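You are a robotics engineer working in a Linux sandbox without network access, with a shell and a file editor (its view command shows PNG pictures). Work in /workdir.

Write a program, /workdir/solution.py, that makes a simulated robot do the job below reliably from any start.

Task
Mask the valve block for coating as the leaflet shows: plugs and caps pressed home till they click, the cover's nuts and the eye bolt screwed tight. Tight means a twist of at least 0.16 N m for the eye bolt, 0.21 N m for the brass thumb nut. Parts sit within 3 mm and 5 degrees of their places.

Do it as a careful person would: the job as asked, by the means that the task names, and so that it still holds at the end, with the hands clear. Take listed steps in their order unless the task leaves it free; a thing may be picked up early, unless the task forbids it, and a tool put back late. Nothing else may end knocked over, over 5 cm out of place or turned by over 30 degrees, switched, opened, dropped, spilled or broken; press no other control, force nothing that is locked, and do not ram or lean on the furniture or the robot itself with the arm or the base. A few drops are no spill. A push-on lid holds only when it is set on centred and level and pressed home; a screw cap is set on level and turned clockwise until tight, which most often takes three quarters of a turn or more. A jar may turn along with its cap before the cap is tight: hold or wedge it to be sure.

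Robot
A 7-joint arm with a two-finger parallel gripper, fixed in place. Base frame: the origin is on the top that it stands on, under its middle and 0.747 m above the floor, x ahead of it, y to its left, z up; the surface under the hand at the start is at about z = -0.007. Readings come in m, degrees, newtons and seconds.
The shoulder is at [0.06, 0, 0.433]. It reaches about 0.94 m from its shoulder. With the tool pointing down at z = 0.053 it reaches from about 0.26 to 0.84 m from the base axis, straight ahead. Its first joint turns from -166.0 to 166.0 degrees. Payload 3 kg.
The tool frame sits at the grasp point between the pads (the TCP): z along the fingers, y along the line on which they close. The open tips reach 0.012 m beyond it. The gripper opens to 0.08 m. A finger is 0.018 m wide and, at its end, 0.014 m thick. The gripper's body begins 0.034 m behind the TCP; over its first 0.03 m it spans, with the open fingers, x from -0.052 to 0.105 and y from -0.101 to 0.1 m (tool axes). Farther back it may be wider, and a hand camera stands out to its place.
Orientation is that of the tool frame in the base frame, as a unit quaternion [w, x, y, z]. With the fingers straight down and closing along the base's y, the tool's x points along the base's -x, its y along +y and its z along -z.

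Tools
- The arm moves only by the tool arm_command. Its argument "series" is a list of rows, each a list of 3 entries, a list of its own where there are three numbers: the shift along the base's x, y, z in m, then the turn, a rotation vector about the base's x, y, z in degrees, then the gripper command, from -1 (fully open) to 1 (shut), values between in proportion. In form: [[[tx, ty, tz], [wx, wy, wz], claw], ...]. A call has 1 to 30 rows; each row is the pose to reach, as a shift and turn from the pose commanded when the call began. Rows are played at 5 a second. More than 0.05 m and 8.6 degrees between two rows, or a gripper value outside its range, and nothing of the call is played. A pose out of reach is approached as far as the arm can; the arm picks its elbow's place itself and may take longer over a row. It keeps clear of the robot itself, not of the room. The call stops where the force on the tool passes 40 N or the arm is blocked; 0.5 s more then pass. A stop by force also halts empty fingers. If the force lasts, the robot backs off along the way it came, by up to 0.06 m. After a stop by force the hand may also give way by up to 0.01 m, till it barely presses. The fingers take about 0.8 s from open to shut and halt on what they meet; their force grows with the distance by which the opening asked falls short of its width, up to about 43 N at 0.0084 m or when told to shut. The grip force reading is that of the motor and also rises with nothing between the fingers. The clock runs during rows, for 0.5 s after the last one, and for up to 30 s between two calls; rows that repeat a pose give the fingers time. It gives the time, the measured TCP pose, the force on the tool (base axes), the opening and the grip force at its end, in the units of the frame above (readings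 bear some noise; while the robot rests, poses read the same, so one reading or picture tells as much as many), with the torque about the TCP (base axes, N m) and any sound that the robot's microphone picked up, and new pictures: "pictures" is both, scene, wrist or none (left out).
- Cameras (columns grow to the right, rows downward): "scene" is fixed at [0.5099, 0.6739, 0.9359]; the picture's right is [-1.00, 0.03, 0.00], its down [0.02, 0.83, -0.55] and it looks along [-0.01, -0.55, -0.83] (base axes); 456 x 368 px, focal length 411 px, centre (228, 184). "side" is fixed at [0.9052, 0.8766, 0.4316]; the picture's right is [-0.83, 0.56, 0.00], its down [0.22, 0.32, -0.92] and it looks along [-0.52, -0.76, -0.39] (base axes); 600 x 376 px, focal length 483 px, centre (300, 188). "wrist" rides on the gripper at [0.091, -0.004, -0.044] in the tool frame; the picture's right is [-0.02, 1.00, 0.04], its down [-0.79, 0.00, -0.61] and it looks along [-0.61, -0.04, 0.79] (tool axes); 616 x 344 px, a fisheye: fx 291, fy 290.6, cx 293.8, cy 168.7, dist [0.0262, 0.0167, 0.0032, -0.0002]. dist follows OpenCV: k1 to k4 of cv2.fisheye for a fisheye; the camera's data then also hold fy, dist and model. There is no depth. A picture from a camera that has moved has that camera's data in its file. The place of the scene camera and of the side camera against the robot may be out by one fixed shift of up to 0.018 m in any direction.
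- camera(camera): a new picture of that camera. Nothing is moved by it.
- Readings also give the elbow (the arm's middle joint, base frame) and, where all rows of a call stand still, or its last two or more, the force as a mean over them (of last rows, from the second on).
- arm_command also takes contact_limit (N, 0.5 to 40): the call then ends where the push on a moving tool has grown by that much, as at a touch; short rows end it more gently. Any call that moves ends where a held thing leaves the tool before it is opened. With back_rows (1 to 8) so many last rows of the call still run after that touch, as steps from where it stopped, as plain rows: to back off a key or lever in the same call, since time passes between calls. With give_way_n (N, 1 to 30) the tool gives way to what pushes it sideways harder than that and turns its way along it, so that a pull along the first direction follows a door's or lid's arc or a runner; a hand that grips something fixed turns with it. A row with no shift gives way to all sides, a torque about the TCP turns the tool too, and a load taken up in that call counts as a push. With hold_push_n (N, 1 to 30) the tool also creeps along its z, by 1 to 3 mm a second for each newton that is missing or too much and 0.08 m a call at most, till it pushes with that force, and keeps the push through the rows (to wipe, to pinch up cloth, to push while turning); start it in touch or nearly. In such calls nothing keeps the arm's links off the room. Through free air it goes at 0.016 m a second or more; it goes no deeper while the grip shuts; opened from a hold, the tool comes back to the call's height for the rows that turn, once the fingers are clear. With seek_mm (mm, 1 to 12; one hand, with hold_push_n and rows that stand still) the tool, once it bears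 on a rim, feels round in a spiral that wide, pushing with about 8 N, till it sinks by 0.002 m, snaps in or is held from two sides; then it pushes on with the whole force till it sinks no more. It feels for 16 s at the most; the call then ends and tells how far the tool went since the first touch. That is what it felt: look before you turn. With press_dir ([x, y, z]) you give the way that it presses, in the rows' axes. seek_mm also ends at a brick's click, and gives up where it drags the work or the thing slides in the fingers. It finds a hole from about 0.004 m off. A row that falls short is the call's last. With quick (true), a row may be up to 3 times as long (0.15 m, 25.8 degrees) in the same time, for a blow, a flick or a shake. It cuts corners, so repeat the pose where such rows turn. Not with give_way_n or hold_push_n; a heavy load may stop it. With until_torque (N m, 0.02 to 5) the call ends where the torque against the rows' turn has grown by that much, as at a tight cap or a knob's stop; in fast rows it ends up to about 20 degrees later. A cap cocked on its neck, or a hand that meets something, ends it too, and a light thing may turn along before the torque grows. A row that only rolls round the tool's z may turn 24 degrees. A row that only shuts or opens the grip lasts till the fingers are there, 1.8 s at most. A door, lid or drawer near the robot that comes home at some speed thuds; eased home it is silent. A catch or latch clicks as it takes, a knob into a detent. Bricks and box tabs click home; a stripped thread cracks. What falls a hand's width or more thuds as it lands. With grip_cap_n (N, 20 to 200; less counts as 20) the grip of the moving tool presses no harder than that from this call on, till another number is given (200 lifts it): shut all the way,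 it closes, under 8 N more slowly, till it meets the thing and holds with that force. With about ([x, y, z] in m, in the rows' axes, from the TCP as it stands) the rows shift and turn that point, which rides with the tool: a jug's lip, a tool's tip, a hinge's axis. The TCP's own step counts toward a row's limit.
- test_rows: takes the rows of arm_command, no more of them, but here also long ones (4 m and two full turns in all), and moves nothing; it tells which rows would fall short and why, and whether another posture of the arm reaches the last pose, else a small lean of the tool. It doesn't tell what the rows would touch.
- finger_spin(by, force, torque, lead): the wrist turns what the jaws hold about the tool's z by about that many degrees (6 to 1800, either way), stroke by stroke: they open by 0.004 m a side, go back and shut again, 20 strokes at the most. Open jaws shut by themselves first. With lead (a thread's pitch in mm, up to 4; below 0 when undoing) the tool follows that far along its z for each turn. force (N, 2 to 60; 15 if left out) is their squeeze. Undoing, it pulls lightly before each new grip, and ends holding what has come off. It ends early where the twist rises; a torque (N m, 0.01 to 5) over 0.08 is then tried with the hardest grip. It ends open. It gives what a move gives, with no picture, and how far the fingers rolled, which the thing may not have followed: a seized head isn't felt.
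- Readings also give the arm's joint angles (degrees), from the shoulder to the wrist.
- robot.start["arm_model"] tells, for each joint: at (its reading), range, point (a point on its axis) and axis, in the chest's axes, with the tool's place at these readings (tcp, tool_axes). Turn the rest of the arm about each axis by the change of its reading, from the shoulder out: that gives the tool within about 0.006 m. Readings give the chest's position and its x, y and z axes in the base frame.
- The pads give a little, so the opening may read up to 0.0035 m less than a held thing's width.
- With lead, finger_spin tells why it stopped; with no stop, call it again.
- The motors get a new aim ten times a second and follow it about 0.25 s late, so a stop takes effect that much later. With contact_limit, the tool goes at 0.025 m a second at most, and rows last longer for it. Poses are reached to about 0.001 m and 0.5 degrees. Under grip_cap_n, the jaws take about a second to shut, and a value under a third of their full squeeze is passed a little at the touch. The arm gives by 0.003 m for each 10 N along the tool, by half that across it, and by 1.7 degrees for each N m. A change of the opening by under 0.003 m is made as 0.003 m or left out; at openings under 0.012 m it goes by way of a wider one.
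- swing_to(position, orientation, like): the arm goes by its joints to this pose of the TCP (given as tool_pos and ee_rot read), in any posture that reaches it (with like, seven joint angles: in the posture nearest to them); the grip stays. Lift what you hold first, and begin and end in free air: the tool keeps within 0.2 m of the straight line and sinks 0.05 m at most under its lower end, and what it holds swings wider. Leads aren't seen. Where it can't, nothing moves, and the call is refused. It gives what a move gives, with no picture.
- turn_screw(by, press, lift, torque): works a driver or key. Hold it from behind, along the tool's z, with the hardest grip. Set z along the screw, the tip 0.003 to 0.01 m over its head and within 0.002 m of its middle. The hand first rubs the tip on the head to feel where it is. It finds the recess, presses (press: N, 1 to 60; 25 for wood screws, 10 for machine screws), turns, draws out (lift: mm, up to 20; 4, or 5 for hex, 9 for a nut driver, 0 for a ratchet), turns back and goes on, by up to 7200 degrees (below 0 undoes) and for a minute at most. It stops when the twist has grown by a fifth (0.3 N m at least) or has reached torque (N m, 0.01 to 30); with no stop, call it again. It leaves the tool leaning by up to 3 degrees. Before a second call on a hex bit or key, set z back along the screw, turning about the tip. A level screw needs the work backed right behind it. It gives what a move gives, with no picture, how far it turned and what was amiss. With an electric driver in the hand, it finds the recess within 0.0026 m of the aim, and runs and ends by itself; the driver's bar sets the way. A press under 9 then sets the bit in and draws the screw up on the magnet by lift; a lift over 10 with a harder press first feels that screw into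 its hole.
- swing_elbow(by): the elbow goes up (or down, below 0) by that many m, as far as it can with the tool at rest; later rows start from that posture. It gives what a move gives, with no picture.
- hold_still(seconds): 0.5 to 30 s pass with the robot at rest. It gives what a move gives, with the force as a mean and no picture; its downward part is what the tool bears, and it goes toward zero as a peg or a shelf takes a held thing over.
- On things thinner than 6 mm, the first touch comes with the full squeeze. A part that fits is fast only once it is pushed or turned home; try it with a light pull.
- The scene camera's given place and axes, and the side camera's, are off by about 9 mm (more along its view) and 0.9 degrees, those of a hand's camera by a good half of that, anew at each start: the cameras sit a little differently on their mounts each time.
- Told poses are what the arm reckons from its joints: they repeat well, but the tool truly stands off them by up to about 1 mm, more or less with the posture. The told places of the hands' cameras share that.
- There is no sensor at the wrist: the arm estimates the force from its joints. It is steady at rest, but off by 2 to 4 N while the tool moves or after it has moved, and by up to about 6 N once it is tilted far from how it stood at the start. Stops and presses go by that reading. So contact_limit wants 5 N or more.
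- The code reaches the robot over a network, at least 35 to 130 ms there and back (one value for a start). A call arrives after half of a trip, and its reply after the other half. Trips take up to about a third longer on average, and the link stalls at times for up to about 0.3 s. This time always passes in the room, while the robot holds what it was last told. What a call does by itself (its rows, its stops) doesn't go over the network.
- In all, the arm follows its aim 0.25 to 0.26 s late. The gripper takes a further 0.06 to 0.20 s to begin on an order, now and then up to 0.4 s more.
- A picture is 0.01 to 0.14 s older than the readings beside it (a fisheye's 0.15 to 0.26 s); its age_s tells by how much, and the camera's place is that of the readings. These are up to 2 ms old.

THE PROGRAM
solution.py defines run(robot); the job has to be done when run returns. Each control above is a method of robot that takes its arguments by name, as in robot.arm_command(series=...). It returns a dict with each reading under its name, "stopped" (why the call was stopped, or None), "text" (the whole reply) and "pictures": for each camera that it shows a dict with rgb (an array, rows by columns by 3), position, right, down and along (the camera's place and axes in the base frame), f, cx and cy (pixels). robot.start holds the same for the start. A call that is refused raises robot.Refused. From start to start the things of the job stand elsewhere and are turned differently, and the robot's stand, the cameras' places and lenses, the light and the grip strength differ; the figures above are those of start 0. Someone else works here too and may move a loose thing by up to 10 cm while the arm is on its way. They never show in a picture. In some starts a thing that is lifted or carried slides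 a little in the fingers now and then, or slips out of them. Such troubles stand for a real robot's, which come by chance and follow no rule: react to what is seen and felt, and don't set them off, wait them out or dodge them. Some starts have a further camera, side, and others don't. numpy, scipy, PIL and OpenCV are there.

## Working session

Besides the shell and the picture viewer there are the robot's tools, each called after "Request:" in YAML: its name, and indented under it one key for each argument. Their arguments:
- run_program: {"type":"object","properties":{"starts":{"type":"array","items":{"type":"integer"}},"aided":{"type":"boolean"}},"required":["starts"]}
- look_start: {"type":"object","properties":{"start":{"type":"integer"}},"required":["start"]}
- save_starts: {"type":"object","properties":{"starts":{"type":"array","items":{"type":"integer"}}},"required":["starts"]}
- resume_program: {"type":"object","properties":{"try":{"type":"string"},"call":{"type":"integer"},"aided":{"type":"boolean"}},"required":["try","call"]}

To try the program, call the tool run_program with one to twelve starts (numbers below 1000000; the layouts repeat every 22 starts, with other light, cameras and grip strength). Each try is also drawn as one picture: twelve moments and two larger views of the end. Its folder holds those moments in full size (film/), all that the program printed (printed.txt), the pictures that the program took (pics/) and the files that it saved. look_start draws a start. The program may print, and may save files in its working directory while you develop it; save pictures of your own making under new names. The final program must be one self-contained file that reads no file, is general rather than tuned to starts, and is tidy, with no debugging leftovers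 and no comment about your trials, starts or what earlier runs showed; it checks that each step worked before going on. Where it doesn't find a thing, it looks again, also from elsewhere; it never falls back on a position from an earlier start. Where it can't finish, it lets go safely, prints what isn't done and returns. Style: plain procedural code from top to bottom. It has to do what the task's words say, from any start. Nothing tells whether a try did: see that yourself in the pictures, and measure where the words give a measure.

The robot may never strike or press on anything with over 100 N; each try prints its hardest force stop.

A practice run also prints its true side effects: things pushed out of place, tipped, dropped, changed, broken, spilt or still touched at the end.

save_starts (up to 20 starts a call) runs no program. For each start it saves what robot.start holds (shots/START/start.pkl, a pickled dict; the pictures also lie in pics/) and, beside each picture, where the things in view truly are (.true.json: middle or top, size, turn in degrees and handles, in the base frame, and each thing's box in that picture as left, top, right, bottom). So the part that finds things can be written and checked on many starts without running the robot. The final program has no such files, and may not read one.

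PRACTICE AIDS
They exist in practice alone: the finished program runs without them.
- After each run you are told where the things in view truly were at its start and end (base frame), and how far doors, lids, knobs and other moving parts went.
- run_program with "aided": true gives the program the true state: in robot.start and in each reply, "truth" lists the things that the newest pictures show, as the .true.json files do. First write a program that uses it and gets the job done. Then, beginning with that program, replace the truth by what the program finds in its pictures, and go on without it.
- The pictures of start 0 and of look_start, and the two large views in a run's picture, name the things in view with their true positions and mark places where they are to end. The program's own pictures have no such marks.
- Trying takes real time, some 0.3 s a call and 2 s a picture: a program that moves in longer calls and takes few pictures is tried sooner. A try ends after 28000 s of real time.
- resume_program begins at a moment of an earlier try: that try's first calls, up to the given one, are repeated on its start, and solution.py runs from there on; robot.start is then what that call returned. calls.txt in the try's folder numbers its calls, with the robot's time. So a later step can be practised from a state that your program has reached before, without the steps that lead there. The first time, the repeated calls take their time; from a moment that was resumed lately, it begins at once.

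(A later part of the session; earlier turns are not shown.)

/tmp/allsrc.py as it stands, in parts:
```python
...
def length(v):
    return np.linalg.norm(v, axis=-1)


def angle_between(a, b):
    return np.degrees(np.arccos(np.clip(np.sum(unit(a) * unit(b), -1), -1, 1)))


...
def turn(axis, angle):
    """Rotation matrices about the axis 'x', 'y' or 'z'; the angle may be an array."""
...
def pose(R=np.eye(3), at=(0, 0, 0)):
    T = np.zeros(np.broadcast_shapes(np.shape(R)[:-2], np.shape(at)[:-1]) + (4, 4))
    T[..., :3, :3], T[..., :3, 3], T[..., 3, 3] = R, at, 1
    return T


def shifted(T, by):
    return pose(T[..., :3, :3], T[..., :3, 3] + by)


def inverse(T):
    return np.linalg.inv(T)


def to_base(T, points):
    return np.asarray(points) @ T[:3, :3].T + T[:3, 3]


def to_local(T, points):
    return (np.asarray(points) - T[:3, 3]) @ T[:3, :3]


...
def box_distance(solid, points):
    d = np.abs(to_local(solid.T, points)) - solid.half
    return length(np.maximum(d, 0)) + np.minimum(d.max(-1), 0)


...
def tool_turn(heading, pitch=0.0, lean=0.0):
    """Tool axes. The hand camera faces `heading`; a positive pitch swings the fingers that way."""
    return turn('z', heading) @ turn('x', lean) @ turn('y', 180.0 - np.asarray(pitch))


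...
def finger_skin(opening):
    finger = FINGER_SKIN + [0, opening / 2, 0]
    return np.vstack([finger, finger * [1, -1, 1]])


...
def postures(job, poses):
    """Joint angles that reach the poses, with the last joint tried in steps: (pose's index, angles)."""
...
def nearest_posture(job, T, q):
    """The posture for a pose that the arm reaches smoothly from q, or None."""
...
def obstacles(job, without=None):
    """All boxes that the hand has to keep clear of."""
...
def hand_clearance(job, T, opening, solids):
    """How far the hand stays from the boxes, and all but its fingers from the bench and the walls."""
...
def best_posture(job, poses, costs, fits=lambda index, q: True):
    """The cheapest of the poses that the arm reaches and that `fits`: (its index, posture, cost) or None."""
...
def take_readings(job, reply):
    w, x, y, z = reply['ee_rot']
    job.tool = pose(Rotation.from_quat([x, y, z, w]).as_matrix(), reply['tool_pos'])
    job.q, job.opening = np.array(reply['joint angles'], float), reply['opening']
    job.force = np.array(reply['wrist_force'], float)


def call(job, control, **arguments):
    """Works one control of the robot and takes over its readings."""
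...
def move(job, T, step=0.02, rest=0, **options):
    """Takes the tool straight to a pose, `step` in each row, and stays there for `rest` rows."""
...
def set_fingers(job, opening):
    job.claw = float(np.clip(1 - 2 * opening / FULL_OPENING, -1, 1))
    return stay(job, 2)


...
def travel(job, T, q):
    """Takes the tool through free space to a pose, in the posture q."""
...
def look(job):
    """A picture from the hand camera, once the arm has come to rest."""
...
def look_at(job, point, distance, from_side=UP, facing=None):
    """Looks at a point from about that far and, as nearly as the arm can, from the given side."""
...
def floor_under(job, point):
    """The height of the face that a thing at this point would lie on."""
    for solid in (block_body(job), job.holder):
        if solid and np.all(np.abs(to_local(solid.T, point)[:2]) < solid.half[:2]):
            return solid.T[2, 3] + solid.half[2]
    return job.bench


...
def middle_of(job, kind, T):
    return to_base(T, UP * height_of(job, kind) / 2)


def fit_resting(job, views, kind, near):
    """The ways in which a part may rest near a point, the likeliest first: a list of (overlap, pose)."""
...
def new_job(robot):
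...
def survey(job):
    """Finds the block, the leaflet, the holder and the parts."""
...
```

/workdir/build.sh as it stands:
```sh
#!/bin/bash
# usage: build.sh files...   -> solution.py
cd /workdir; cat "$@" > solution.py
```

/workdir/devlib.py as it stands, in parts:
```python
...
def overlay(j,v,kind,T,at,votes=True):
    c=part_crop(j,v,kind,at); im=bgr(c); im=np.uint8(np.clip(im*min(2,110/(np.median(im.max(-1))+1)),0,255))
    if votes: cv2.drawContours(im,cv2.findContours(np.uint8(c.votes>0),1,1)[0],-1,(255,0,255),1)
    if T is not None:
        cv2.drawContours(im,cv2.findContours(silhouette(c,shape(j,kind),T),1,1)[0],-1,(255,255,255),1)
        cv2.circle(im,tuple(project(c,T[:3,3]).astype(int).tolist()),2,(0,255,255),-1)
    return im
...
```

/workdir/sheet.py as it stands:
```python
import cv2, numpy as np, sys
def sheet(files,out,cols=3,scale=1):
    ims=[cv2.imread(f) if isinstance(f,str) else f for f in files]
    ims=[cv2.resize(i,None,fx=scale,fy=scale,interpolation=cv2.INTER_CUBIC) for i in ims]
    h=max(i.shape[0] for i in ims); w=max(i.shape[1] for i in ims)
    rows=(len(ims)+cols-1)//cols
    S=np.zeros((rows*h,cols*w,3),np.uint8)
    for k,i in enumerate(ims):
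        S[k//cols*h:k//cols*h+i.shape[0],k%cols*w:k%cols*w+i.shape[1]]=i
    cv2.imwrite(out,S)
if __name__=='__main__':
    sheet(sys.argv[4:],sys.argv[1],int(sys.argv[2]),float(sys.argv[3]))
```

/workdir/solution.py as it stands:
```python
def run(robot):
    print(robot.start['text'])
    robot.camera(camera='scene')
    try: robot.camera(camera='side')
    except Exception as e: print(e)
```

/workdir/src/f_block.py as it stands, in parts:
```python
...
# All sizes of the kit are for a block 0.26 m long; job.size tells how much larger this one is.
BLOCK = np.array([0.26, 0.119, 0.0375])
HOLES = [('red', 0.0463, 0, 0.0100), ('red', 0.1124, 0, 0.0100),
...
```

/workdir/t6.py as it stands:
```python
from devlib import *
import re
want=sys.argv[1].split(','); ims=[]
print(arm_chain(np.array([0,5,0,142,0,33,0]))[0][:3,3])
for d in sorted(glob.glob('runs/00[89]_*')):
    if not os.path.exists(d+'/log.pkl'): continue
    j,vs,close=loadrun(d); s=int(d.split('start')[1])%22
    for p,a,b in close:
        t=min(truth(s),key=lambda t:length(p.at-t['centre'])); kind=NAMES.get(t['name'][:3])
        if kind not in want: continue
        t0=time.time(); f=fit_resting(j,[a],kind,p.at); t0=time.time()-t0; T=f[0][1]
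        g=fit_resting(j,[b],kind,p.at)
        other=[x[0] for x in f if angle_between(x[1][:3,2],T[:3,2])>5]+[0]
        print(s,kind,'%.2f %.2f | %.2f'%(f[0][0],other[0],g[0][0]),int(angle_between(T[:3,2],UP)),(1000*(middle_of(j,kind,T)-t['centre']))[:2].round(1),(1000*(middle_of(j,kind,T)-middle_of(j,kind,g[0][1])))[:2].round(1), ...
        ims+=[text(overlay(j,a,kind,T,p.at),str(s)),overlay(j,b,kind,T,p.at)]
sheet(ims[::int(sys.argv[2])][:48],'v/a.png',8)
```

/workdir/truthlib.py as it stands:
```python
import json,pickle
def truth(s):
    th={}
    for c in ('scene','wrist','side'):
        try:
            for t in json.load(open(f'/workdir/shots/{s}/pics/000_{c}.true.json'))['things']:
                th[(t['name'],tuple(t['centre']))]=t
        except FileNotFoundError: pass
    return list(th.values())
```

View /workdir/v/a.png

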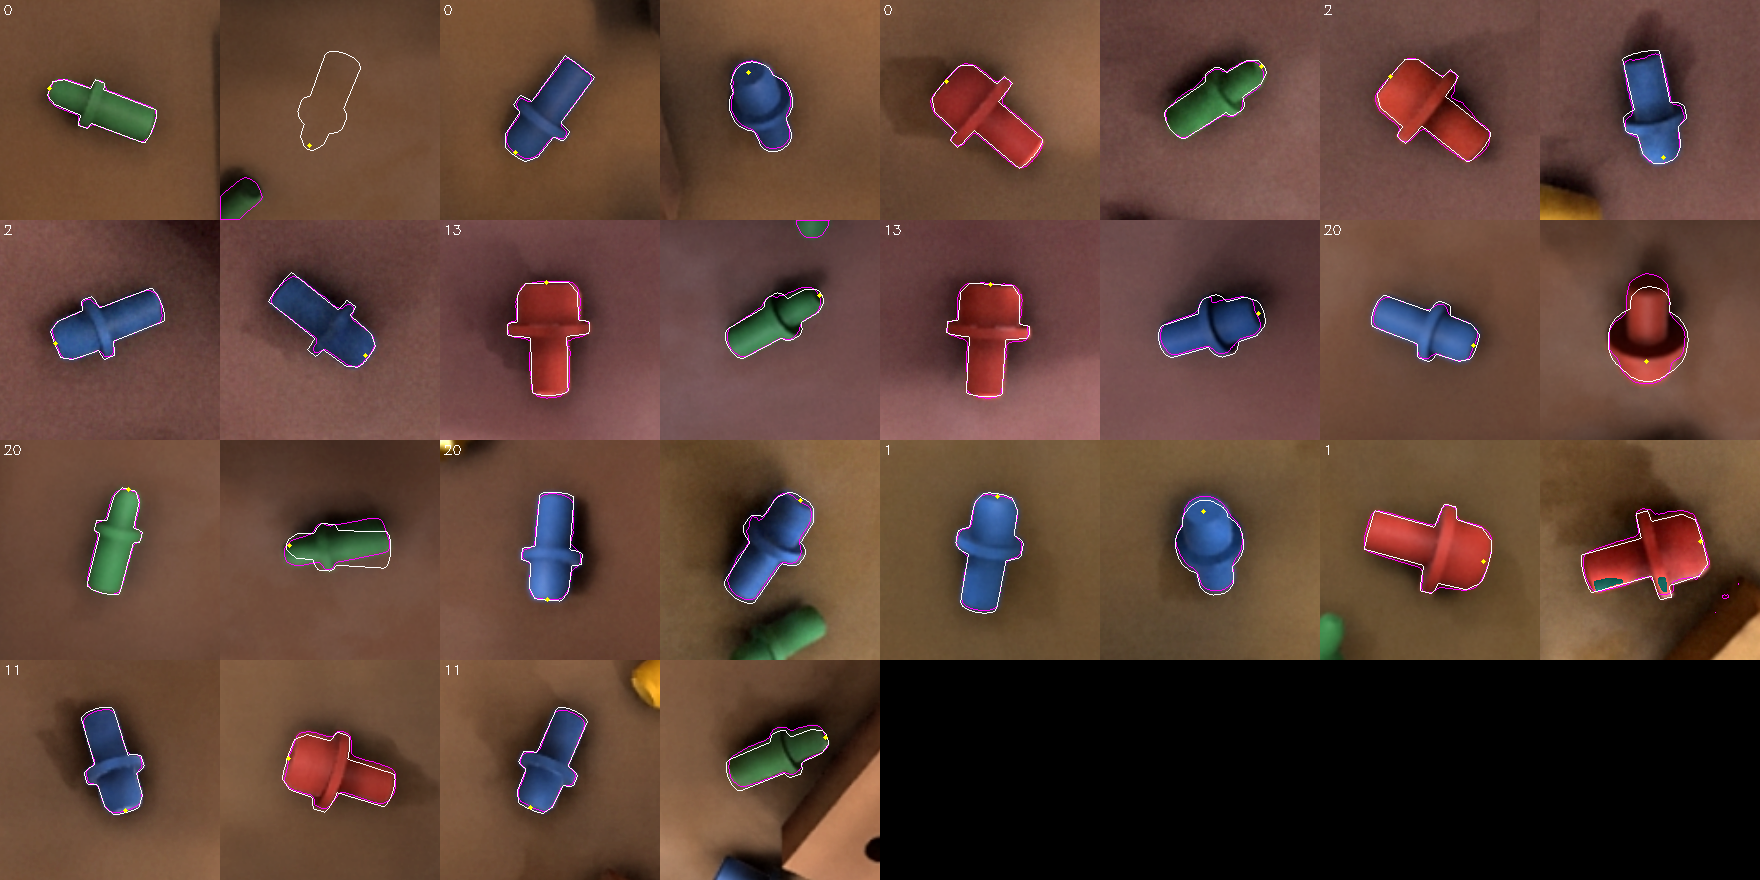

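```bash
cd /workdir && sed -i 's/im=np.uint8(np.clip(im\*min(2,/im=np.uint8(np.clip(im*min(2.,/' devlib.py && python t6.py "nut,eye bolt,cover" 1; cp v/a.png v/b.png; python t6.py cap 1
```

```text
[0.5361 0.     0.2565]
0 nut 0.87 0.78 | 0.89 0 [-0.2 -0.7] [ 0.3 -1.2] 90.0 0.0s
0 eye bolt 0.85 0.56 | 0.75 100 [0.3 0.8] [ 0.4 -0.6] 1.3 0.1s
0 nut 0.84 0.74 | 0.88 0 [-0.  -0.5] [1.1 0.4] 90.0 0.0s
2 eye bolt 0.75 0.56 | 0.67 100 [-0.3  1. ] [ 0.2 -0.2] 0.8 0.1s
2 nut 0.90 0.75 | 0.91 0 [-0.  -0.5] [0.1 0.2] 0.0 0.0s
2 nut 0.93 0.91 | 0.93 0 [-0.4 -0.4] [-0.  -0.1] 0.0 0.0s
2 cover 0.98 0.00 | 0.96 0 [-0.1 -0.1] [-0.   0.3] 0.0 0.0s
13 eye bolt 0.86 0.58 | 0.69 100 [-0.7  0. ] [-0.3 -0.4] 1.2 0.1s
13 nut 0.89 0.76 | 0.78 0 [0.1 0.5] [1.6 1.1] 90.0 0.0s
13 nut 0.89 0.76 | 0.89 0 [-0.7 -0.6] [-0.   2.4] 90.0 0.0s
20 cover 0.99 0.00 | 0.94 0 [0.6 0.5] [0.4 1. ] 0.0 0.0s
20 eye bolt 0.87 0.60 | 0.77 100 [1.  0.1] [-0.4  0. ] 2.5 0.1s
20 nut 0.94 0.87 | 0.94 0 [ 0.1 -0.2] [-0.1  0. ] 0.0 0.0s
20 nut 0.85 0.73 | 0.89 0 [-0.6  0.4] [-1.5  1.6] 90.0 0.0s
1 eye bolt 0.84 0.57 | 0.83 100 [-1.1 -0.3] [-0.3  0. ] 0.4 0.1s
1 nut 0.86 0.74 | 0.90 0 [-0.6 -0.3] [ 0.  -0.4] 0.0 0.0s
1 nut 0.74 0.69 | 0.93 0 [-0.1 -0.2] [-1.2 -0.2] 0.0 0.0s
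11 eye bolt 0.76 0.52 | 0.68 100 [-2.6  0.1] [ 0.5 -0.1] 2.0 0.1s
11 nut 0.88 0.73 | 0.88 0 [-0.5  0.4] [ 2.2 -1.1] 90.0 0.0s
11 nut 0.85 0.72 | 0.85 0 [-0.7  0.2] [0.6 2.1] 90.0 0.0s
[0.5361 0.     0.2565]
0 cap 0.96 0.95 | 0.96 90 [-0.5 -1. ] [-0.2 -0.5] 179.5 0.1s
0 cap 0.99 0.98 | 0.99 90 [-0.1 -0.3] [-0.2 -0.1] 0.6 0.0s
0 cap 0.98 0.97 | 0.95 90 [0.4 0.3] [-0.5 -0.3] 179.5 0.0s
0 cap 0.97 0.96 | 0.98 90 [ 0.5 -0.4] [0.5 0.4] 1.7 0.0s
2 cap 0.98 0.96 | 1.00 90 [-0.2  0. ] [0.5 0.2] 0.1 0.1s
2 cap 0.97 0.97 | 0.98 90 [-0.3  0.5] [-0.4  0. ] 0.0 0.0s
2 cap 0.99 0.98 | 0.99 90 [-0.5  0.2] [0.2 0.2] 0.4 0.1s
13 cap 0.97 0.97 | 0.99 90 [-1. -1.] [-1.1  0.1] 179.2 0.0s
13 cap 0.98 0.97 | 0.98 90 [ 0.8 -0.4] [-0.5  0.2] 0.2 0.0s
13 cap 0.99 0.98 | 0.99 90 [ 0.5 -0. ] [0.5 0.7] 0.4 0.0s
13 cap 0.95 0.94 | 0.98 90 [-0.5  0.4] [ 0.1 -0.4] 178.4 0.0s
20 cap 0.97 0.95 | 0.95 90 [-0.2 -0.2] [ 0.7 -0.5] 179.7 0.0s
20 cap 0.96 0.95 | 0.96 90 [0.1 0.3] [0.3 0.1] 0.2 0.0s
20 cap 0.87 0.85 | 0.96 90 [ 0.3 -0.4] [0.6 0.2] 1.5 0.0s
1 cap 0.96 0.95 | 0.98 90 [0.2 1. ] [ 0.2 -0.5] 0.7 0.0s
1 cap 0.92 0.91 | 0.94 90 [-0.3 -0.4] [ 0.9 -0.5] 0.7 0.0s
1 cap 0.94 0.93 | 0.98 90 [-0.8  1.4] [-0.4  0.4] 1.5 0.0s
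1 cap 0.95 0.93 | 0.95 90 [-0.3 -0.7] [ 0.  -0.1] 0.6 0.0s
11 cap 0.92 0.92 | 0.98 90 [-0.8 -0.4] [-0.1 -0.1] 2.4 0.0s
11 cap 0.98 0.98 | 0.98 90 [-0.5  0.5] [ 1.  -0.2] 0.5 0.1s
11 cap 0.94 0.93 | 0.99 90 [-0.9 -0.4] [-1.2 -1.2] 1.8 0.0s
11 cap 0.99 0.98 | 0.99 90 [-0.8 -0.2] [0.9 0.3] 0.6 0.0s
```

View /workdir/v/a.png

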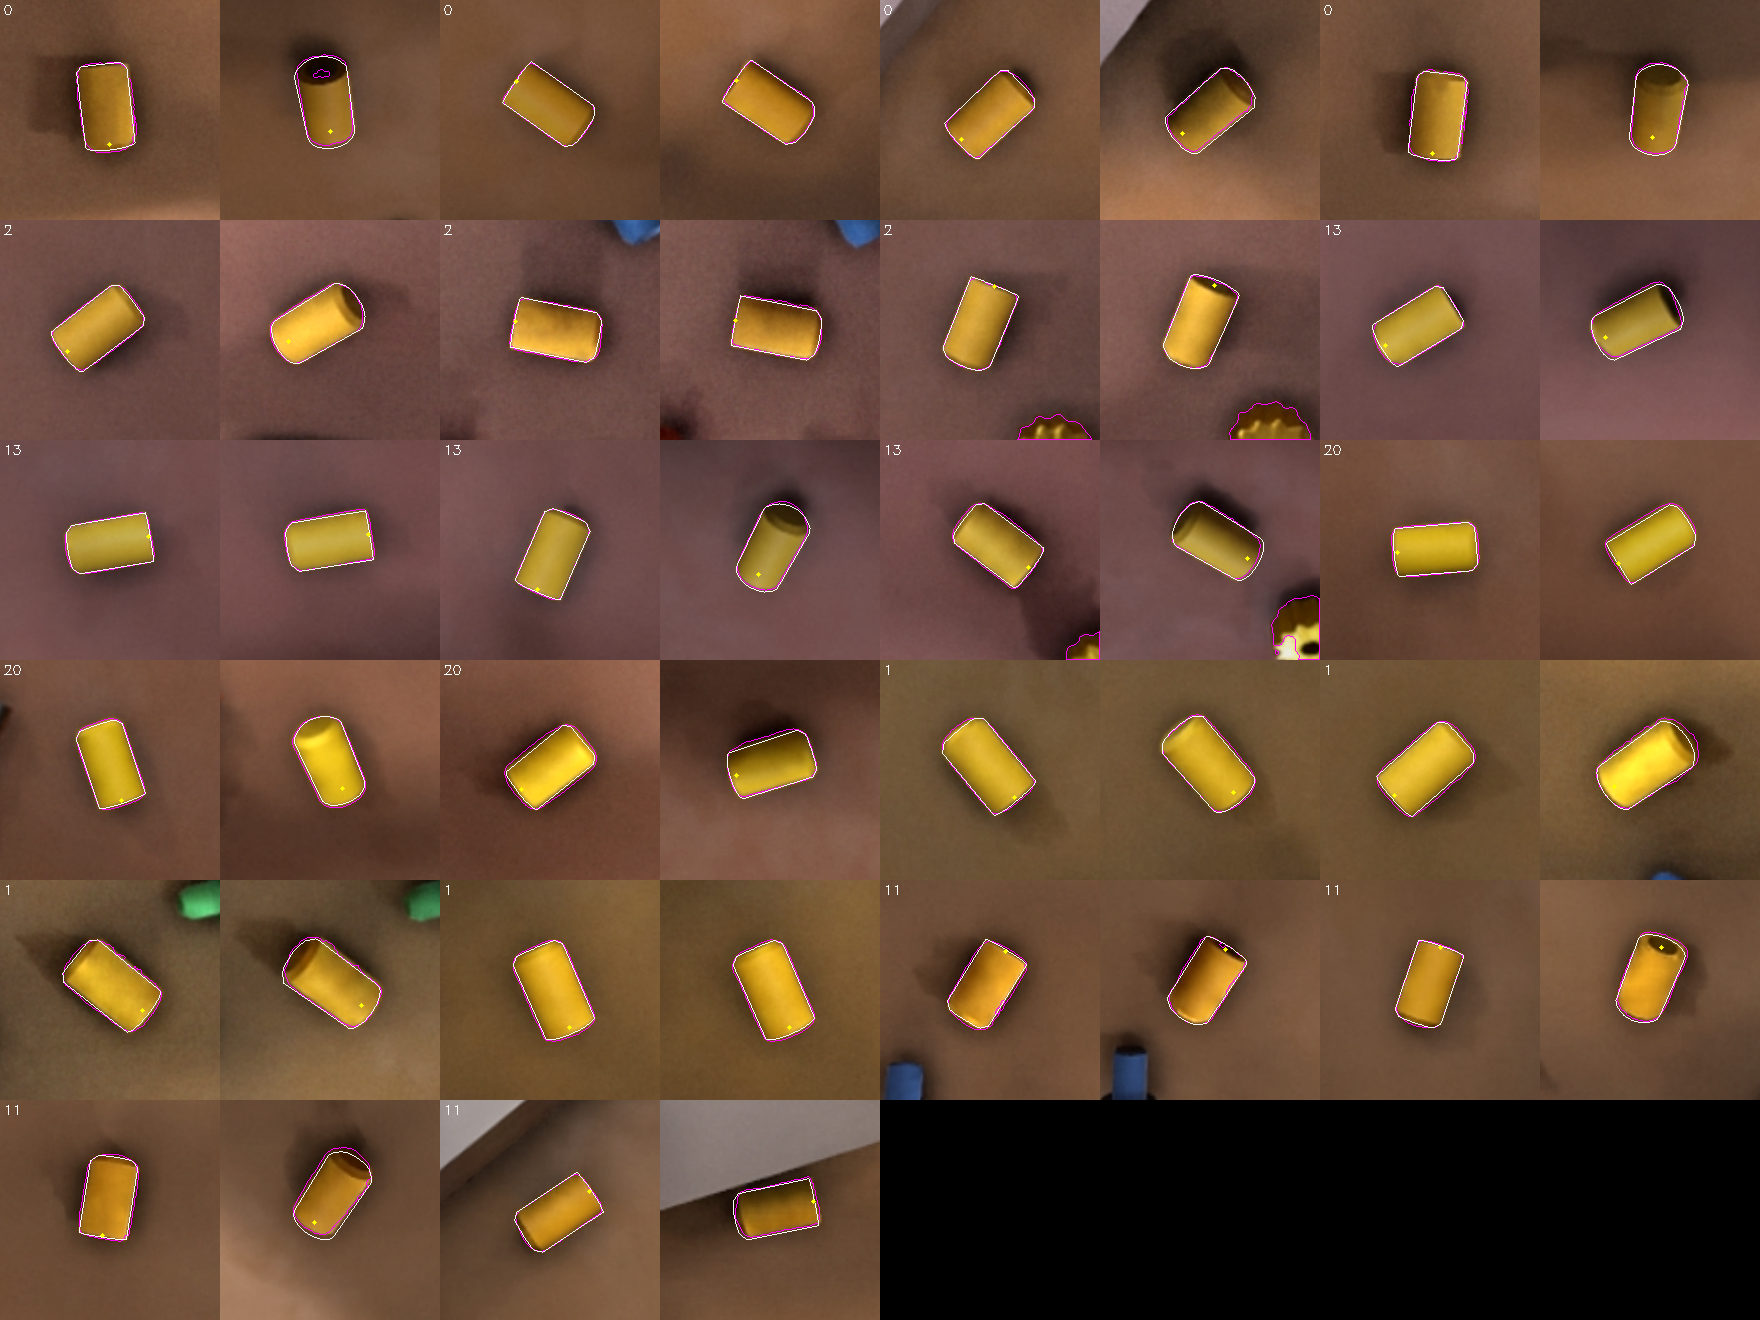

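View /workdir/v/b.png

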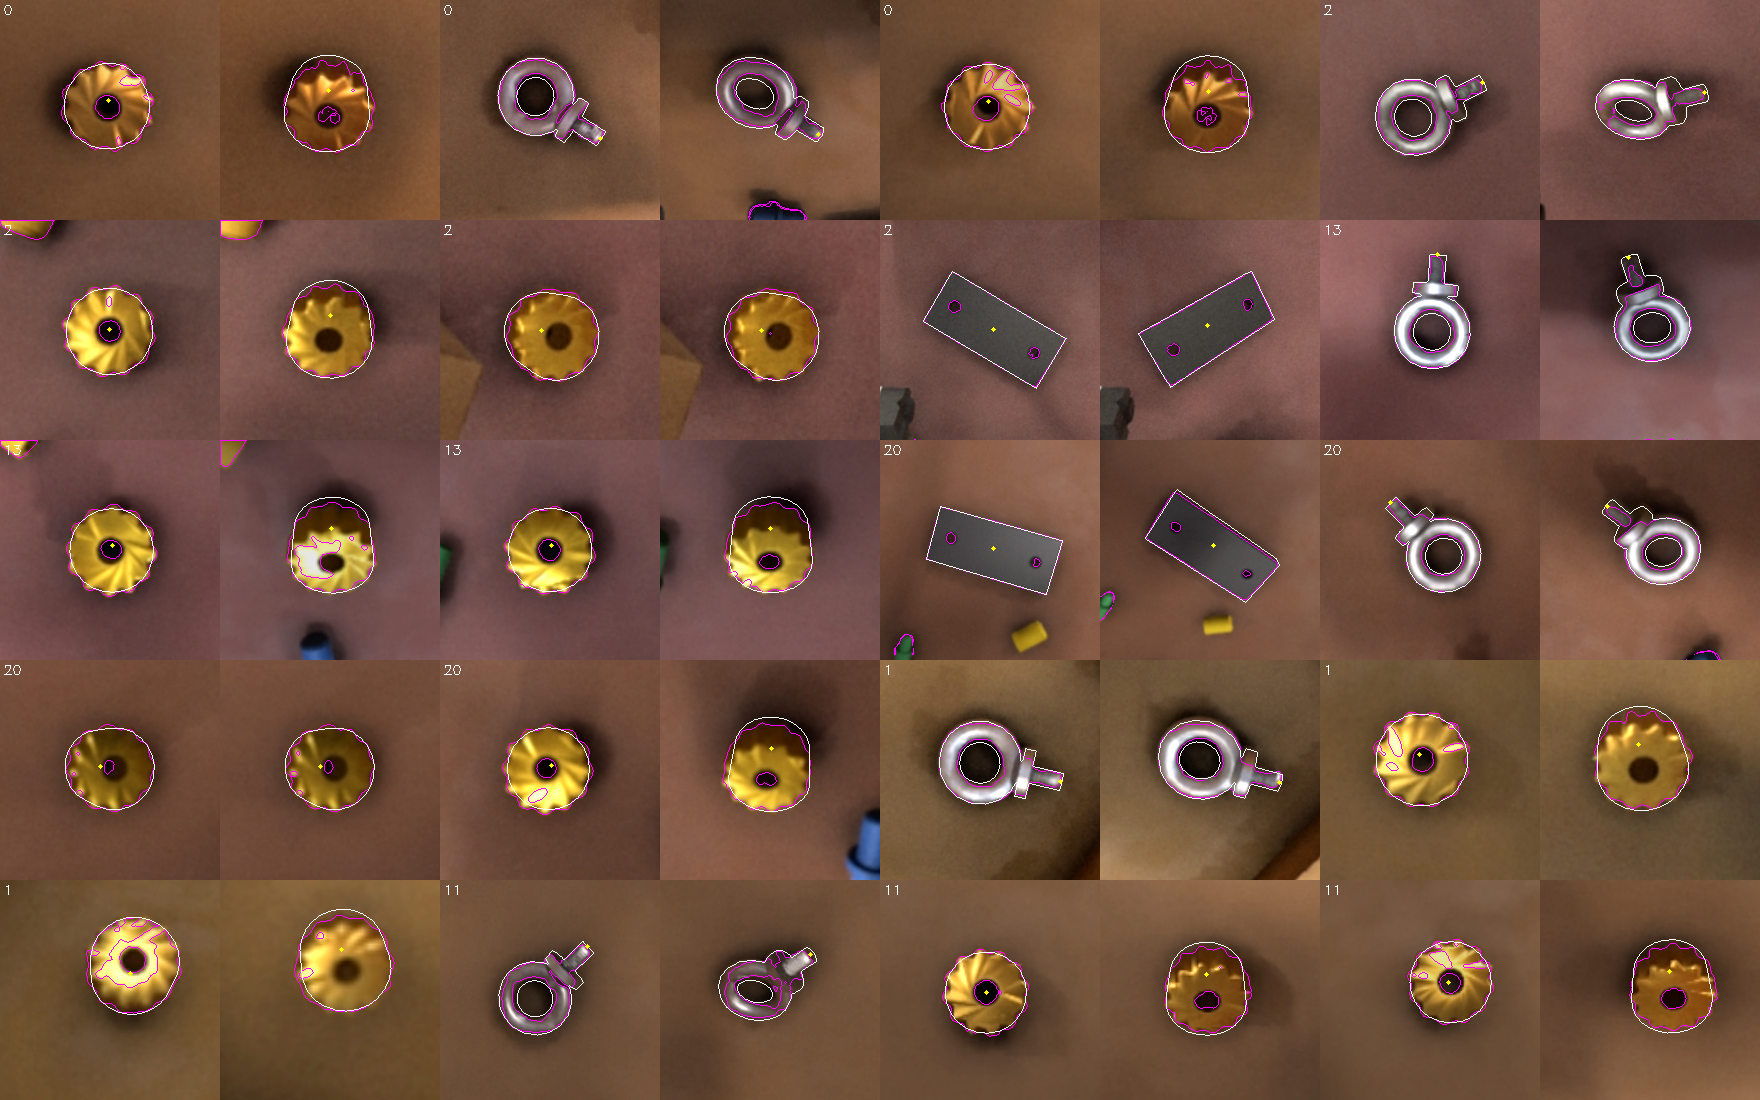

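```bash
cd /workdir && cat > dev_tail.py <<'E'

# ---- dev harness
import pickle,time,copy,sys,os
np.set_printoptions(precision=4,suppress=True,linewidth=200)
class Logged:
    def __init__(s,robot,n=0):
        s.r=robot; s.start=robot.start; s.Refused=robot.Refused; s.n=n; s.f=open('log.txt','w',buffering=1); s.last=None
    def __getattr__(s,name):
        def f(**a):
            b={k:v for k,v in a.items() if k not in('series','position','orientation','like')}
            if 'series' in a: b['rows']=(len(a['series']),np.round(np.array(a['series'][-1][0])*1000,1).tolist(),round(float(length(a['series'][-1][1])),1),round(a['series'][-1][2],2))
            try: r=getattr(s.r,name)(**a)
            except s.Refused as e:
                print('REFUSED',name,b,e,file=s.f); raise
            s.n+=1; s.last=r
            if name=='camera': return r
            extra=[l for l in r['text'].split('\n') if l.split(':')[0] not in('time_s','tool_pos','ee_rot','wrist_force','mean force','wrist_torque','opening','gripper_force','joint angles','elbow','chest position','chest axes')]
            if name=='hold_still' and not extra: return r
            if 'like' in a: b=dict(q=np.round(r['joint angles']).astype(int).tolist(),dq=int(np.abs(np.array(a['like'])-r['joint angles']).max()),err=round(1000*float(length(np.array(a['position'])-r['tool_pos'])),1))
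            print(s.n,r['time_s'],name[:5],b,r['tool_pos'],'F',r['wrist_force'],'o',r['opening'],r['gripper_force'],*extra,file=s.f)
            return r
        return f
def say(job,*a): print('   #',*a,file=job.robot.f)
def checkpoint(job,**more):
    r=job.robot; job.robot=None
    pickle.dump((job,more),open(f'ck_{r.n}.pkl','wb')); job.robot=r; say(job,'checkpoint',r.n)
def restore(robot,path):
    job,more=pickle.load(open('/workdir/runs/'+path,'rb')); job.robot=Logged(robot,int(path.split('_')[-1][:-4])); take_readings(job,robot.start); return job,more
def true_near(job,at):
    r=job.robot.camera(camera='wrist'); T=r.get('truth') or []
    T=T['things'] if isinstance(T,dict) else T
    if T:
        t=min((t for t in T if t['size'][0]<.06),key=lambda t:length(np.array(t['centre'])-at)); say(job,'TRUE',t['name'],t['centre'],'tilt',t.get('tilt'),'blk',(to_local(job.block,t['centre'])*1000).round(1))
E
cat > m3.py <<'E'
def run(robot):
    job=new_job(Logged(robot)); survey(job); checkpoint(job)
    # touch heights
    set_fingers(job,0)
    for at in (to_base(job.block,(-.05,0,0)),np.array([.42,.18,job.bench])):
        T=pose(tool_turn(np.arange(0,360,20.)),at+UP*.04); s=obstacles(job)
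        i,q,_=best_posture(job,T,np.zeros(len(T)),lambda i,q:hand_clearance(job,shifted(T[i],-UP*.028),0,[b for b in s if box_distance(b,at)>.002])>.002)
        travel(job,T[i],q); move(job,pose(T[i][:3,:3],at+UP*.016))
        for k in range(10):
            call(job,'arm_command',series=[[[0,0,-.001],[0,0,0],1]]*3); say(job,round(1000*(job.tool[2,3]-at[2]),2),job.force)
        move(job,T[i])
    checkpoint(job)
E
./build.sh src/*.py dev_tail.py m3.py
```

```text
(no output)
```

Request:
run_program:
  starts: [0]
  aided: true

```text
start 0: the program ran to its end; ended at 81 s after 70 calls; force stops 0; side effects: none; picture: runs/013_start0/film.png
truly, at the start (base frame, m): flange cover middle [0.372, 0.278, -0.001], turned -148.0 degrees; red masking plug middle [0.263, 0.058, 0.006], turned -105.0 degrees; red masking plug middle [0.301, 0.184, 0.006], turned -90.0 degrees; blue masking plug middle [0.396, -0.001, 0.002], turned -71.0 degrees; blue masking plug middle [0.535, -0.034, 0.002], turned 147.0 degrees; blue masking plug middle [0.257, -0.032, 0.002], turned 137.0 degrees; green masking plug middle [0.401, -0.2, 0.001], turned -160.0 degrees; green masking plug middle [0.237, -0.189, 0.0], turned -33.0 degrees; yellow stud cap middle [0.352, -0.276, 0.001], turned -134.0 degrees; yellow stud cap middle [0.814, 0.333, 0.001], turned 55.0 degrees; yellow stud cap middle [0.497, 0.243, 0.001], turned 54.0 degrees; yellow stud cap middle [0.478, 0.362, 0.001], turned 35.0 degrees; brass thumb nut middle [0.381, 0.076, 0.002], turned 30.0 degrees; brass thumb nut middle [0.197, -0.25, 0.002], turned 51.0 degrees; eye bolt middle [0.473, -0.091, 0.001], turned 8.0 degrees; valve block middle [0.551, 0.147, 0.027], turned -120.0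 degrees
truly, at the end (base frame, m): flange cover middle [0.372, 0.278, -0.001], turned -148.0 degrees; red masking plug middle [0.263, 0.058, 0.006], turned -105.0 degrees; red masking plug middle [0.301, 0.184, 0.006], turned -90.0 degrees; blue masking plug middle [0.396, -0.001, 0.002], turned -71.0 degrees; blue masking plug middle [0.535, -0.034, 0.002], turned 147.0 degrees; blue masking plug middle [0.257, -0.032, 0.002], turned 137.0 degrees; green masking plug middle [0.401, -0.2, 0.001], turned -160.0 degrees; yellow stud cap middle [0.352, -0.276, 0.001], turned -134.0 degrees; yellow stud cap middle [0.814, 0.333, 0.001], turned 55.0 degrees; yellow stud cap middle [0.497, 0.243, 0.001], turned 54.0 degrees; yellow stud cap middle [0.478, 0.362, 0.001], turned 35.0 degrees; brass thumb nut middle [0.381, 0.076, 0.002], turned 30.0 degrees; brass thumb nut middle [0.197, -0.25, 0.002], turned 51.0 degrees; eye bolt middle [0.473, -0.091, 0.001], turned 8.0 degrees; valve block middle [0.551, 0.147, 0.027], turned -120.0 degrees; plug holder middle [0.328, -0.096, 0.004], turned -127.0 degrees
```

```bash
cd /workdir && d=$(ls -d runs/* | tail -1); grep swing $d/log.txt | cut -c1-130; grep '#' $d/log.txt
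```

```text
1 2.4 swing {'q': [4, -14, -5, 138, 17, 68, 51], 'dq': 0, 'err': 0.3} [0.4772, 0.0422, 0.4] F [-0.1, -0.7, -2.6] o 0.08 0.0
4 5.8 swing {'q': [30, 21, 3, 108, 54, 34, 91], 'dq': 1, 'err': 0.8} [0.6246, 0.4047, 0.3638] F [0.2, 1.5, -1.1] o 0.08 0.0
7 9.2 swing {'q': [17, 26, 3, 93, 12, 77, 36], 'dq': 0, 'err': 0.5} [0.6281, 0.2464, 0.3538] F [-1.0, 0.8, -2.2] o 0.08 0.0
10 11.6 swing {'q': [20, 13, 2, 110, 14, 94, 18], 'dq': 0, 'err': 0.6} [0.474, 0.2194, 0.3634] F [-0.3, 1.0, -2.8] o 0.08 0.2
13 14.6 swing {'q': [-11, 1, 13, 126, 7, 71, 18], 'dq': 7, 'err': 0.9} [0.5193, 0.0323, 0.3541] F [-1.3, 1.6, -1.8] o 0.08 0.0
16 18.3 swing {'q': [-11, -23, 7, 156, -44, 60, -58], 'dq': 0, 'err': 0.3} [0.4045, -0.1254, 0.3628] F [-0.9, 3.2, 0.6] o 0.08 0.0
19 21.0 swing {'q': [15, -25, 7, 154, -21, 83, -30], 'dq': 0, 'err': 0.1} [0.3284, 0.0295, 0.363] F [-2.0, 1.3, -0.1] o 0.08 0.0
22 28.8 swing {'q': [26, 37, 2, 116, -38, 60, -24], 'dq': 0, 'err': 1.0} [0.5304, 0.1539, 0.1203] F [-1.8, 2.0, 2.2] o 0.08 0.1
25 31.7 swing {'q': [40, 56, -3, 87, -33, 89, -24], 'dq': 0, 'err': 0.2} [0.5455, 0.2278, 0.1098] F [0.3, 4.0, 0.1] o 0.08 0.0
26 32.5 swing {'q': [40, 60, -3, 85, -33, 87, -24], 'dq': 0, 'err': 0.3} [0.5454, 0.2279, 0.0807] F [-1.9, 3.9, 0.4] o 0.08 0.1
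29 35.0 swing {'q': [24, 53, -1, 84, -10, 81, -12], 'dq': 0, 'err': 0.4} [0.5947, 0.1814, 0.1144] F [-1.0, 1.6, -1.4] o 0.08 0.0
32 38.1 swing {'q': [16, 32, 0, 122, -2, 47, -3], 'dq': 0, 'err': 0.4} [0.5378, 0.1297, 0.1278] F [-1.2, 2.0, -2.1] o 0.08 0.1
35 41.1 swing {'q': [2, 37, -1, 116, 43, 57, 27], 'dq': 1, 'err': 0.4} [0.5621, 0.0908, 0.1196] F [-0.8, 0.0, -2.7] o 0.08 0.1
38 43.1 swing {'q': [2, 37, -1, 116, 43, 57, 27], 'dq': 1, 'err': 0.7} [0.5608, 0.0916, 0.1198] F [-1.2, 1.0, -3.6] o 0.08 0.0
42 49.9 swing {'q': [20, 34, 1, 125, -1, 20, 21], 'dq': 0, 'err': 0.5} [0.575, 0.1897, 0.1096] F [-1.0, -0.2, -1.2] o 0.0 32.4
43 50.8 swing {'q': [19, 40, 1, 122, -1, 17, 21], 'dq': 0, 'err': 0.6} [0.5758, 0.1898, 0.0717] F [-0.5, -0.2, -0.8] o 0.0 32.3
56 65.1 swing {'q': [20, 34, 0, 125, -1, 20, 21], 'dq': 0, 'err': 0.8} [0.5745, 0.1878, 0.1094] F [-1.0, 0.9, 0.2] o 0.0 31.7
57 66.7 swing {'q': [27, 23, 0, 153, -1, 1, 27], 'dq': 0, 'err': 0.6} [0.4197, 0.1805, 0.1099] F [-1.3, -1.0, -0.3] o 0.0 32.1
58 67.8 swing {'q': [27, 38, 0, 146, 0, -4, 27], 'dq': 0, 'err': 0.9} [0.4208, 0.1803, 0.0343] F [0.1, 0.7, -1.1] o 0.0 32.3
   # checkpoint 40
   # 14.95 [-0.1  0.7 -0.8]
   # 13.85 [-0.5  0.3 -1.3]
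   # 12.95 [-0.5  0.1 -0.9]
   # 12.25 [-1.2  0.1 -0.6]
   # 12.25 [-1.9  0.   1.2]
   # 12.15 [-2.7 -0.5  3.9]
   # 12.15 [-3.3 -1.3  5.8]
   # 12.15 [-4.2 -1.8  8.7]
   # 12.15 [-5.9 -2.2 11.9]
   # 12.15 [-5.7 -2.2 13.4]
   # 14.96 [-0.8 -0.1 -0.4]
   # 13.96 [-1.   0.4  0. ]
   # 13.06 [-1.6  0.5  0.1]
   # 11.96 [-1.4  0.4  0. ]
   # 11.16 [-2.3  0.7  0. ]
   # 11.16 [-3.2  0.3  2.8]
   # 11.16 [-3.9  0.   5.5]
   # 11.16 [-4.7 -0.4  8.6]
   # 11.16 [-5.4 -0.7 11.3]
   # 11.16 [-6.2 -1.1 14.3]
   # checkpoint 70
```

```bash
cd /workdir && sed -i 's/0.119, 0.0375\]/0.119, 0.0385]/' src/f_block.py && cat > src/k_grasp.py <<'E'
# ---------------------------------------------------------------- choosing grasps

def grip_width(job, kind):
    return job.size * {'cap': 0.0154, 'nut': 0.026, 'eye bolt': 0.034, 'cover': 0.044}.get(kind, 0.011)


def grasp(job, kind, slant, spin=0, flip=0):
    """The tool's pose in a part's frame: the fingers come in at `slant` to its axis and close across it.
    Without `flip` (0 or 180), the camera is on the side of the part's lower end."""
    R = turn('z', spin - 90) @ turn('y', 180 - slant) @ turn('z', flip)
    ahead = TIP * np.cos(np.radians(slant)) + 0.009 * np.sin(np.radians(slant))
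    height = {'cap': job.size * 0.005 + ahead, 'nut': 0.004 + ahead, 'cover': 0.003 + ahead,
              'eye bolt': job.size * 0.0325 + 0.002}.get(kind, job.size * 0.015 + 0.001 + ahead)
    return pose(R, UP * height)


def off_floor(job, part, T, opening):
    """A grasp, shifted across the part's axis if the fingertips would meet the face that it lies on."""
    short = floor_under(job, part.at) + 0.001 - to_base(T, finger_skin(opening))[:, 2].min()
    way = part.T[:3, 1] if part.T[2, 1] > 0.8 else UP
    return shifted(T, way * max(short, 0) / way[2])


def crowding(gap):
    """The cost of a narrow gap around the hand."""
    return np.inf if gap < 0.0008 else 0.002 / gap


def cheapest(job, poses, costs, opening, solids):
    """Of the poses, the one with most room for the hand and ease for the arm: (index, posture, cost) or None."""
    poses = np.array(poses)
    costs = np.zeros(len(poses)) + costs
    within_reach = np.unique(postures(job, poses)[0])
    for i in within_reach:
        costs[i] += crowding(hand_clearance(job, poses[i], opening, solids))
    usable = within_reach[np.isfinite(costs[within_reach])]
    found = best_posture(job, poses[usable], costs[usable], lambda i, q: (
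        nearest_posture(job, shifted(poses[usable[i]], UP * HOVER), q) is not None
        and hand_clearance(job, shifted(poses[usable[i]], UP * HOVER), opening, solids) > 0.002))
    return found and (usable[found[0]], found[1], found[2])


HOVER = 0.04


def hover(job, T, q):
    above = shifted(T, UP * HOVER)
    travel(job, above, nearest_posture(job, above, q))


E
cat > m4.py <<'E'
def inspect(job,part):
    a=look_at(job,part.at,.15); f=fit_resting(job,[a],part.kind,part.at)
    f=[x for x in f if abs(angle_between(x[1][:3,2],UP)-KINDS[part.kind].tilts[0])<2]; part.T=f[0][1]; part.at=middle_of(job,part.kind,part.T); say(job,'fit',f[0][0],part.at); return a
def plan(job,part,seat):
    w=grip_width(job,part.kind); S=obstacles(job,part); out=[]
    tilt=angle_between(part.T[:3,2],UP)
    for slant in tilt-np.array([52,48,44,40,35]):
        T=off_floor(job,part,part.T@grasp(job,part.kind,slant),w+.016)
        a=cheapest(job,[T],0,w+.016,S)
        if not a: say(job,'no pick',slant); continue
        G=inverse(part.T)@T; P=seat@pose(turn('z',np.arange(0,360,10.)))@G
        b=cheapest(job,P,0,w+.008,S)
        if not b: say(job,'no place',slant); continue
        out.append((a[2]+b[2],slant,T,a[1],b[0]*10,b[1]))
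    say(job,[(round(o[0],1),round(o[1]),o[4]) for o in out])
    return min(out,key=lambda o:o[0]) if out else None
def pick(job,part,slant,T,q):
    w=grip_width(job,part.kind)
    set_fingers(job,w+.016); hover(job,T,q); v=look(job)
    f=[x for x in fit_resting(job,[v],part.kind,part.at) if angle_between(x[1][:3,2],part.T[:3,2])<8]
    say(job,'refit',f[0][0],(f[0][1]-part.T)[:3,3]*1000); part.T=f[0][1]
    T=off_floor(job,part,part.T@grasp(job,part.kind,slant),w+.016)
    move(job,shifted(T,UP*.008)); move(job,T,.004)
    job.in_hand=inverse(job.tool)@part.T; job.in_hand[1,3]=0
    set_fingers(job,0); job.held=part; move(job,shifted(T,UP*.05),.01)
    return look(job)
def run(robot):
    job,_=restore(robot,'013_start0/ck_40.pkl'); job.bench-=.001
    seat=job.block@pose(at=job.size*np.array([.0463,0,-.012]))
    for part in [p for p in job.parts if p.kind=='red']:
        inspect(job,part); pl=plan(job,part,seat)
        if pl: break
    _,slant,T,q,spin,q2=pl
    v=pick(job,part,slant,T,q); true_near(job,job.tool[:3,3]); say(job,'expect',middle_of(job,'red',job.tool@job.in_hand))
    P=seat@pose(turn('z',spin))@inverse(job.in_hand)
    hover(job,P,q2); look(job); move(job,shifted(P,UP*.016)); look(job); true_near(job,job.tool[:3,3]); checkpoint(job,P=P)
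    for k in range(12):
        call(job,'arm_command',series=[[[0,0,-.002],[0,0,0],1]]*2); say(job,(1000*(job.tool-P)[:3,3]).round(1),job.force)
    true_near(job,job.tool[:3,3]); set_fingers(job,.02); move(job,shifted(P,UP*.05)); look(job);true_near(job,P[:3,3])
E
./build.sh src/*.py dev_tail.py m4.py; cat > L.sh <<'E'
#!/bin/bash
# last run's log
d=$(ls -dt /workdir/runs/* | head -1); echo $d; grep -v ' swing ' $d/log.txt | cut -c1-${1:-400}
E
chmod +x L.sh
```

```text
(no output)
```

Request:
resume_program:
  try: "013_start0"
  call: 40
  aided: true

```text
start 0: the program ran to its end; ended at 86 s after 43 calls; force stops 0; side effects: none; picture: runs/014_start0/film.png
truly, at the start (base frame, m): flange cover middle [0.372, 0.278, -0.001], turned -148.0 degrees; red masking plug middle [0.263, 0.058, 0.006], turned -105.0 degrees; red masking plug middle [0.301, 0.184, 0.006], turned -90.0 degrees; blue masking plug middle [0.396, -0.001, 0.002], turned -71.0 degrees; blue masking plug middle [0.535, -0.034, 0.002], turned 147.0 degrees; blue masking plug middle [0.257, -0.032, 0.002], turned 137.0 degrees; green masking plug middle [0.401, -0.2, 0.001], turned -160.0 degrees; green masking plug middle [0.237, -0.189, 0.0], turned -33.0 degrees; yellow stud cap middle [0.352, -0.276, 0.001], turned -134.0 degrees; yellow stud cap middle [0.814, 0.333, 0.001], turned 55.0 degrees; yellow stud cap middle [0.497, 0.243, 0.001], turned 54.0 degrees; yellow stud cap middle [0.478, 0.362, 0.001], turned 35.0 degrees; brass thumb nut middle [0.381, 0.076, 0.002], turned 30.0 degrees; brass thumb nut middle [0.197, -0.25, 0.002], turned 51.0 degrees; eye bolt middle [0.473, -0.091, 0.001], turned 8.0 degrees; valve block middle [0.551, 0.147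, 0.027], turned -120.0 degrees
truly, at the end (base frame, m): flange cover middle [0.372, 0.278, -0.001], turned -148.0 degrees; red masking plug middle [0.528, 0.106, 0.037], turned -44.0 degrees; red masking plug middle [0.301, 0.184, 0.006], turned -90.0 degrees; blue masking plug middle [0.396, -0.001, 0.002], turned -71.0 degrees; blue masking plug middle [0.535, -0.034, 0.002], turned 147.0 degrees; blue masking plug middle [0.257, -0.032, 0.002], turned 137.0 degrees; green masking plug middle [0.401, -0.2, 0.001], turned -160.0 degrees; green masking plug middle [0.237, -0.189, 0.0], turned -33.0 degrees; yellow stud cap middle [0.352, -0.276, 0.001], turned -134.0 degrees; yellow stud cap middle [0.814, 0.333, 0.001], turned 55.0 degrees; yellow stud cap middle [0.497, 0.243, 0.001], turned 54.0 degrees; yellow stud cap middle [0.478, 0.362, 0.001], turned 35.0 degrees; brass thumb nut middle [0.381, 0.076, 0.002], turned 30.0 degrees; brass thumb nut middle [0.197, -0.25, 0.002], turned 51.0 degrees; eye bolt middle [0.473, -0.091, 0.001], turned 8.0 degrees; valve block middle [0.551, 0.147, 0.027], turned -120.0 degrees
```

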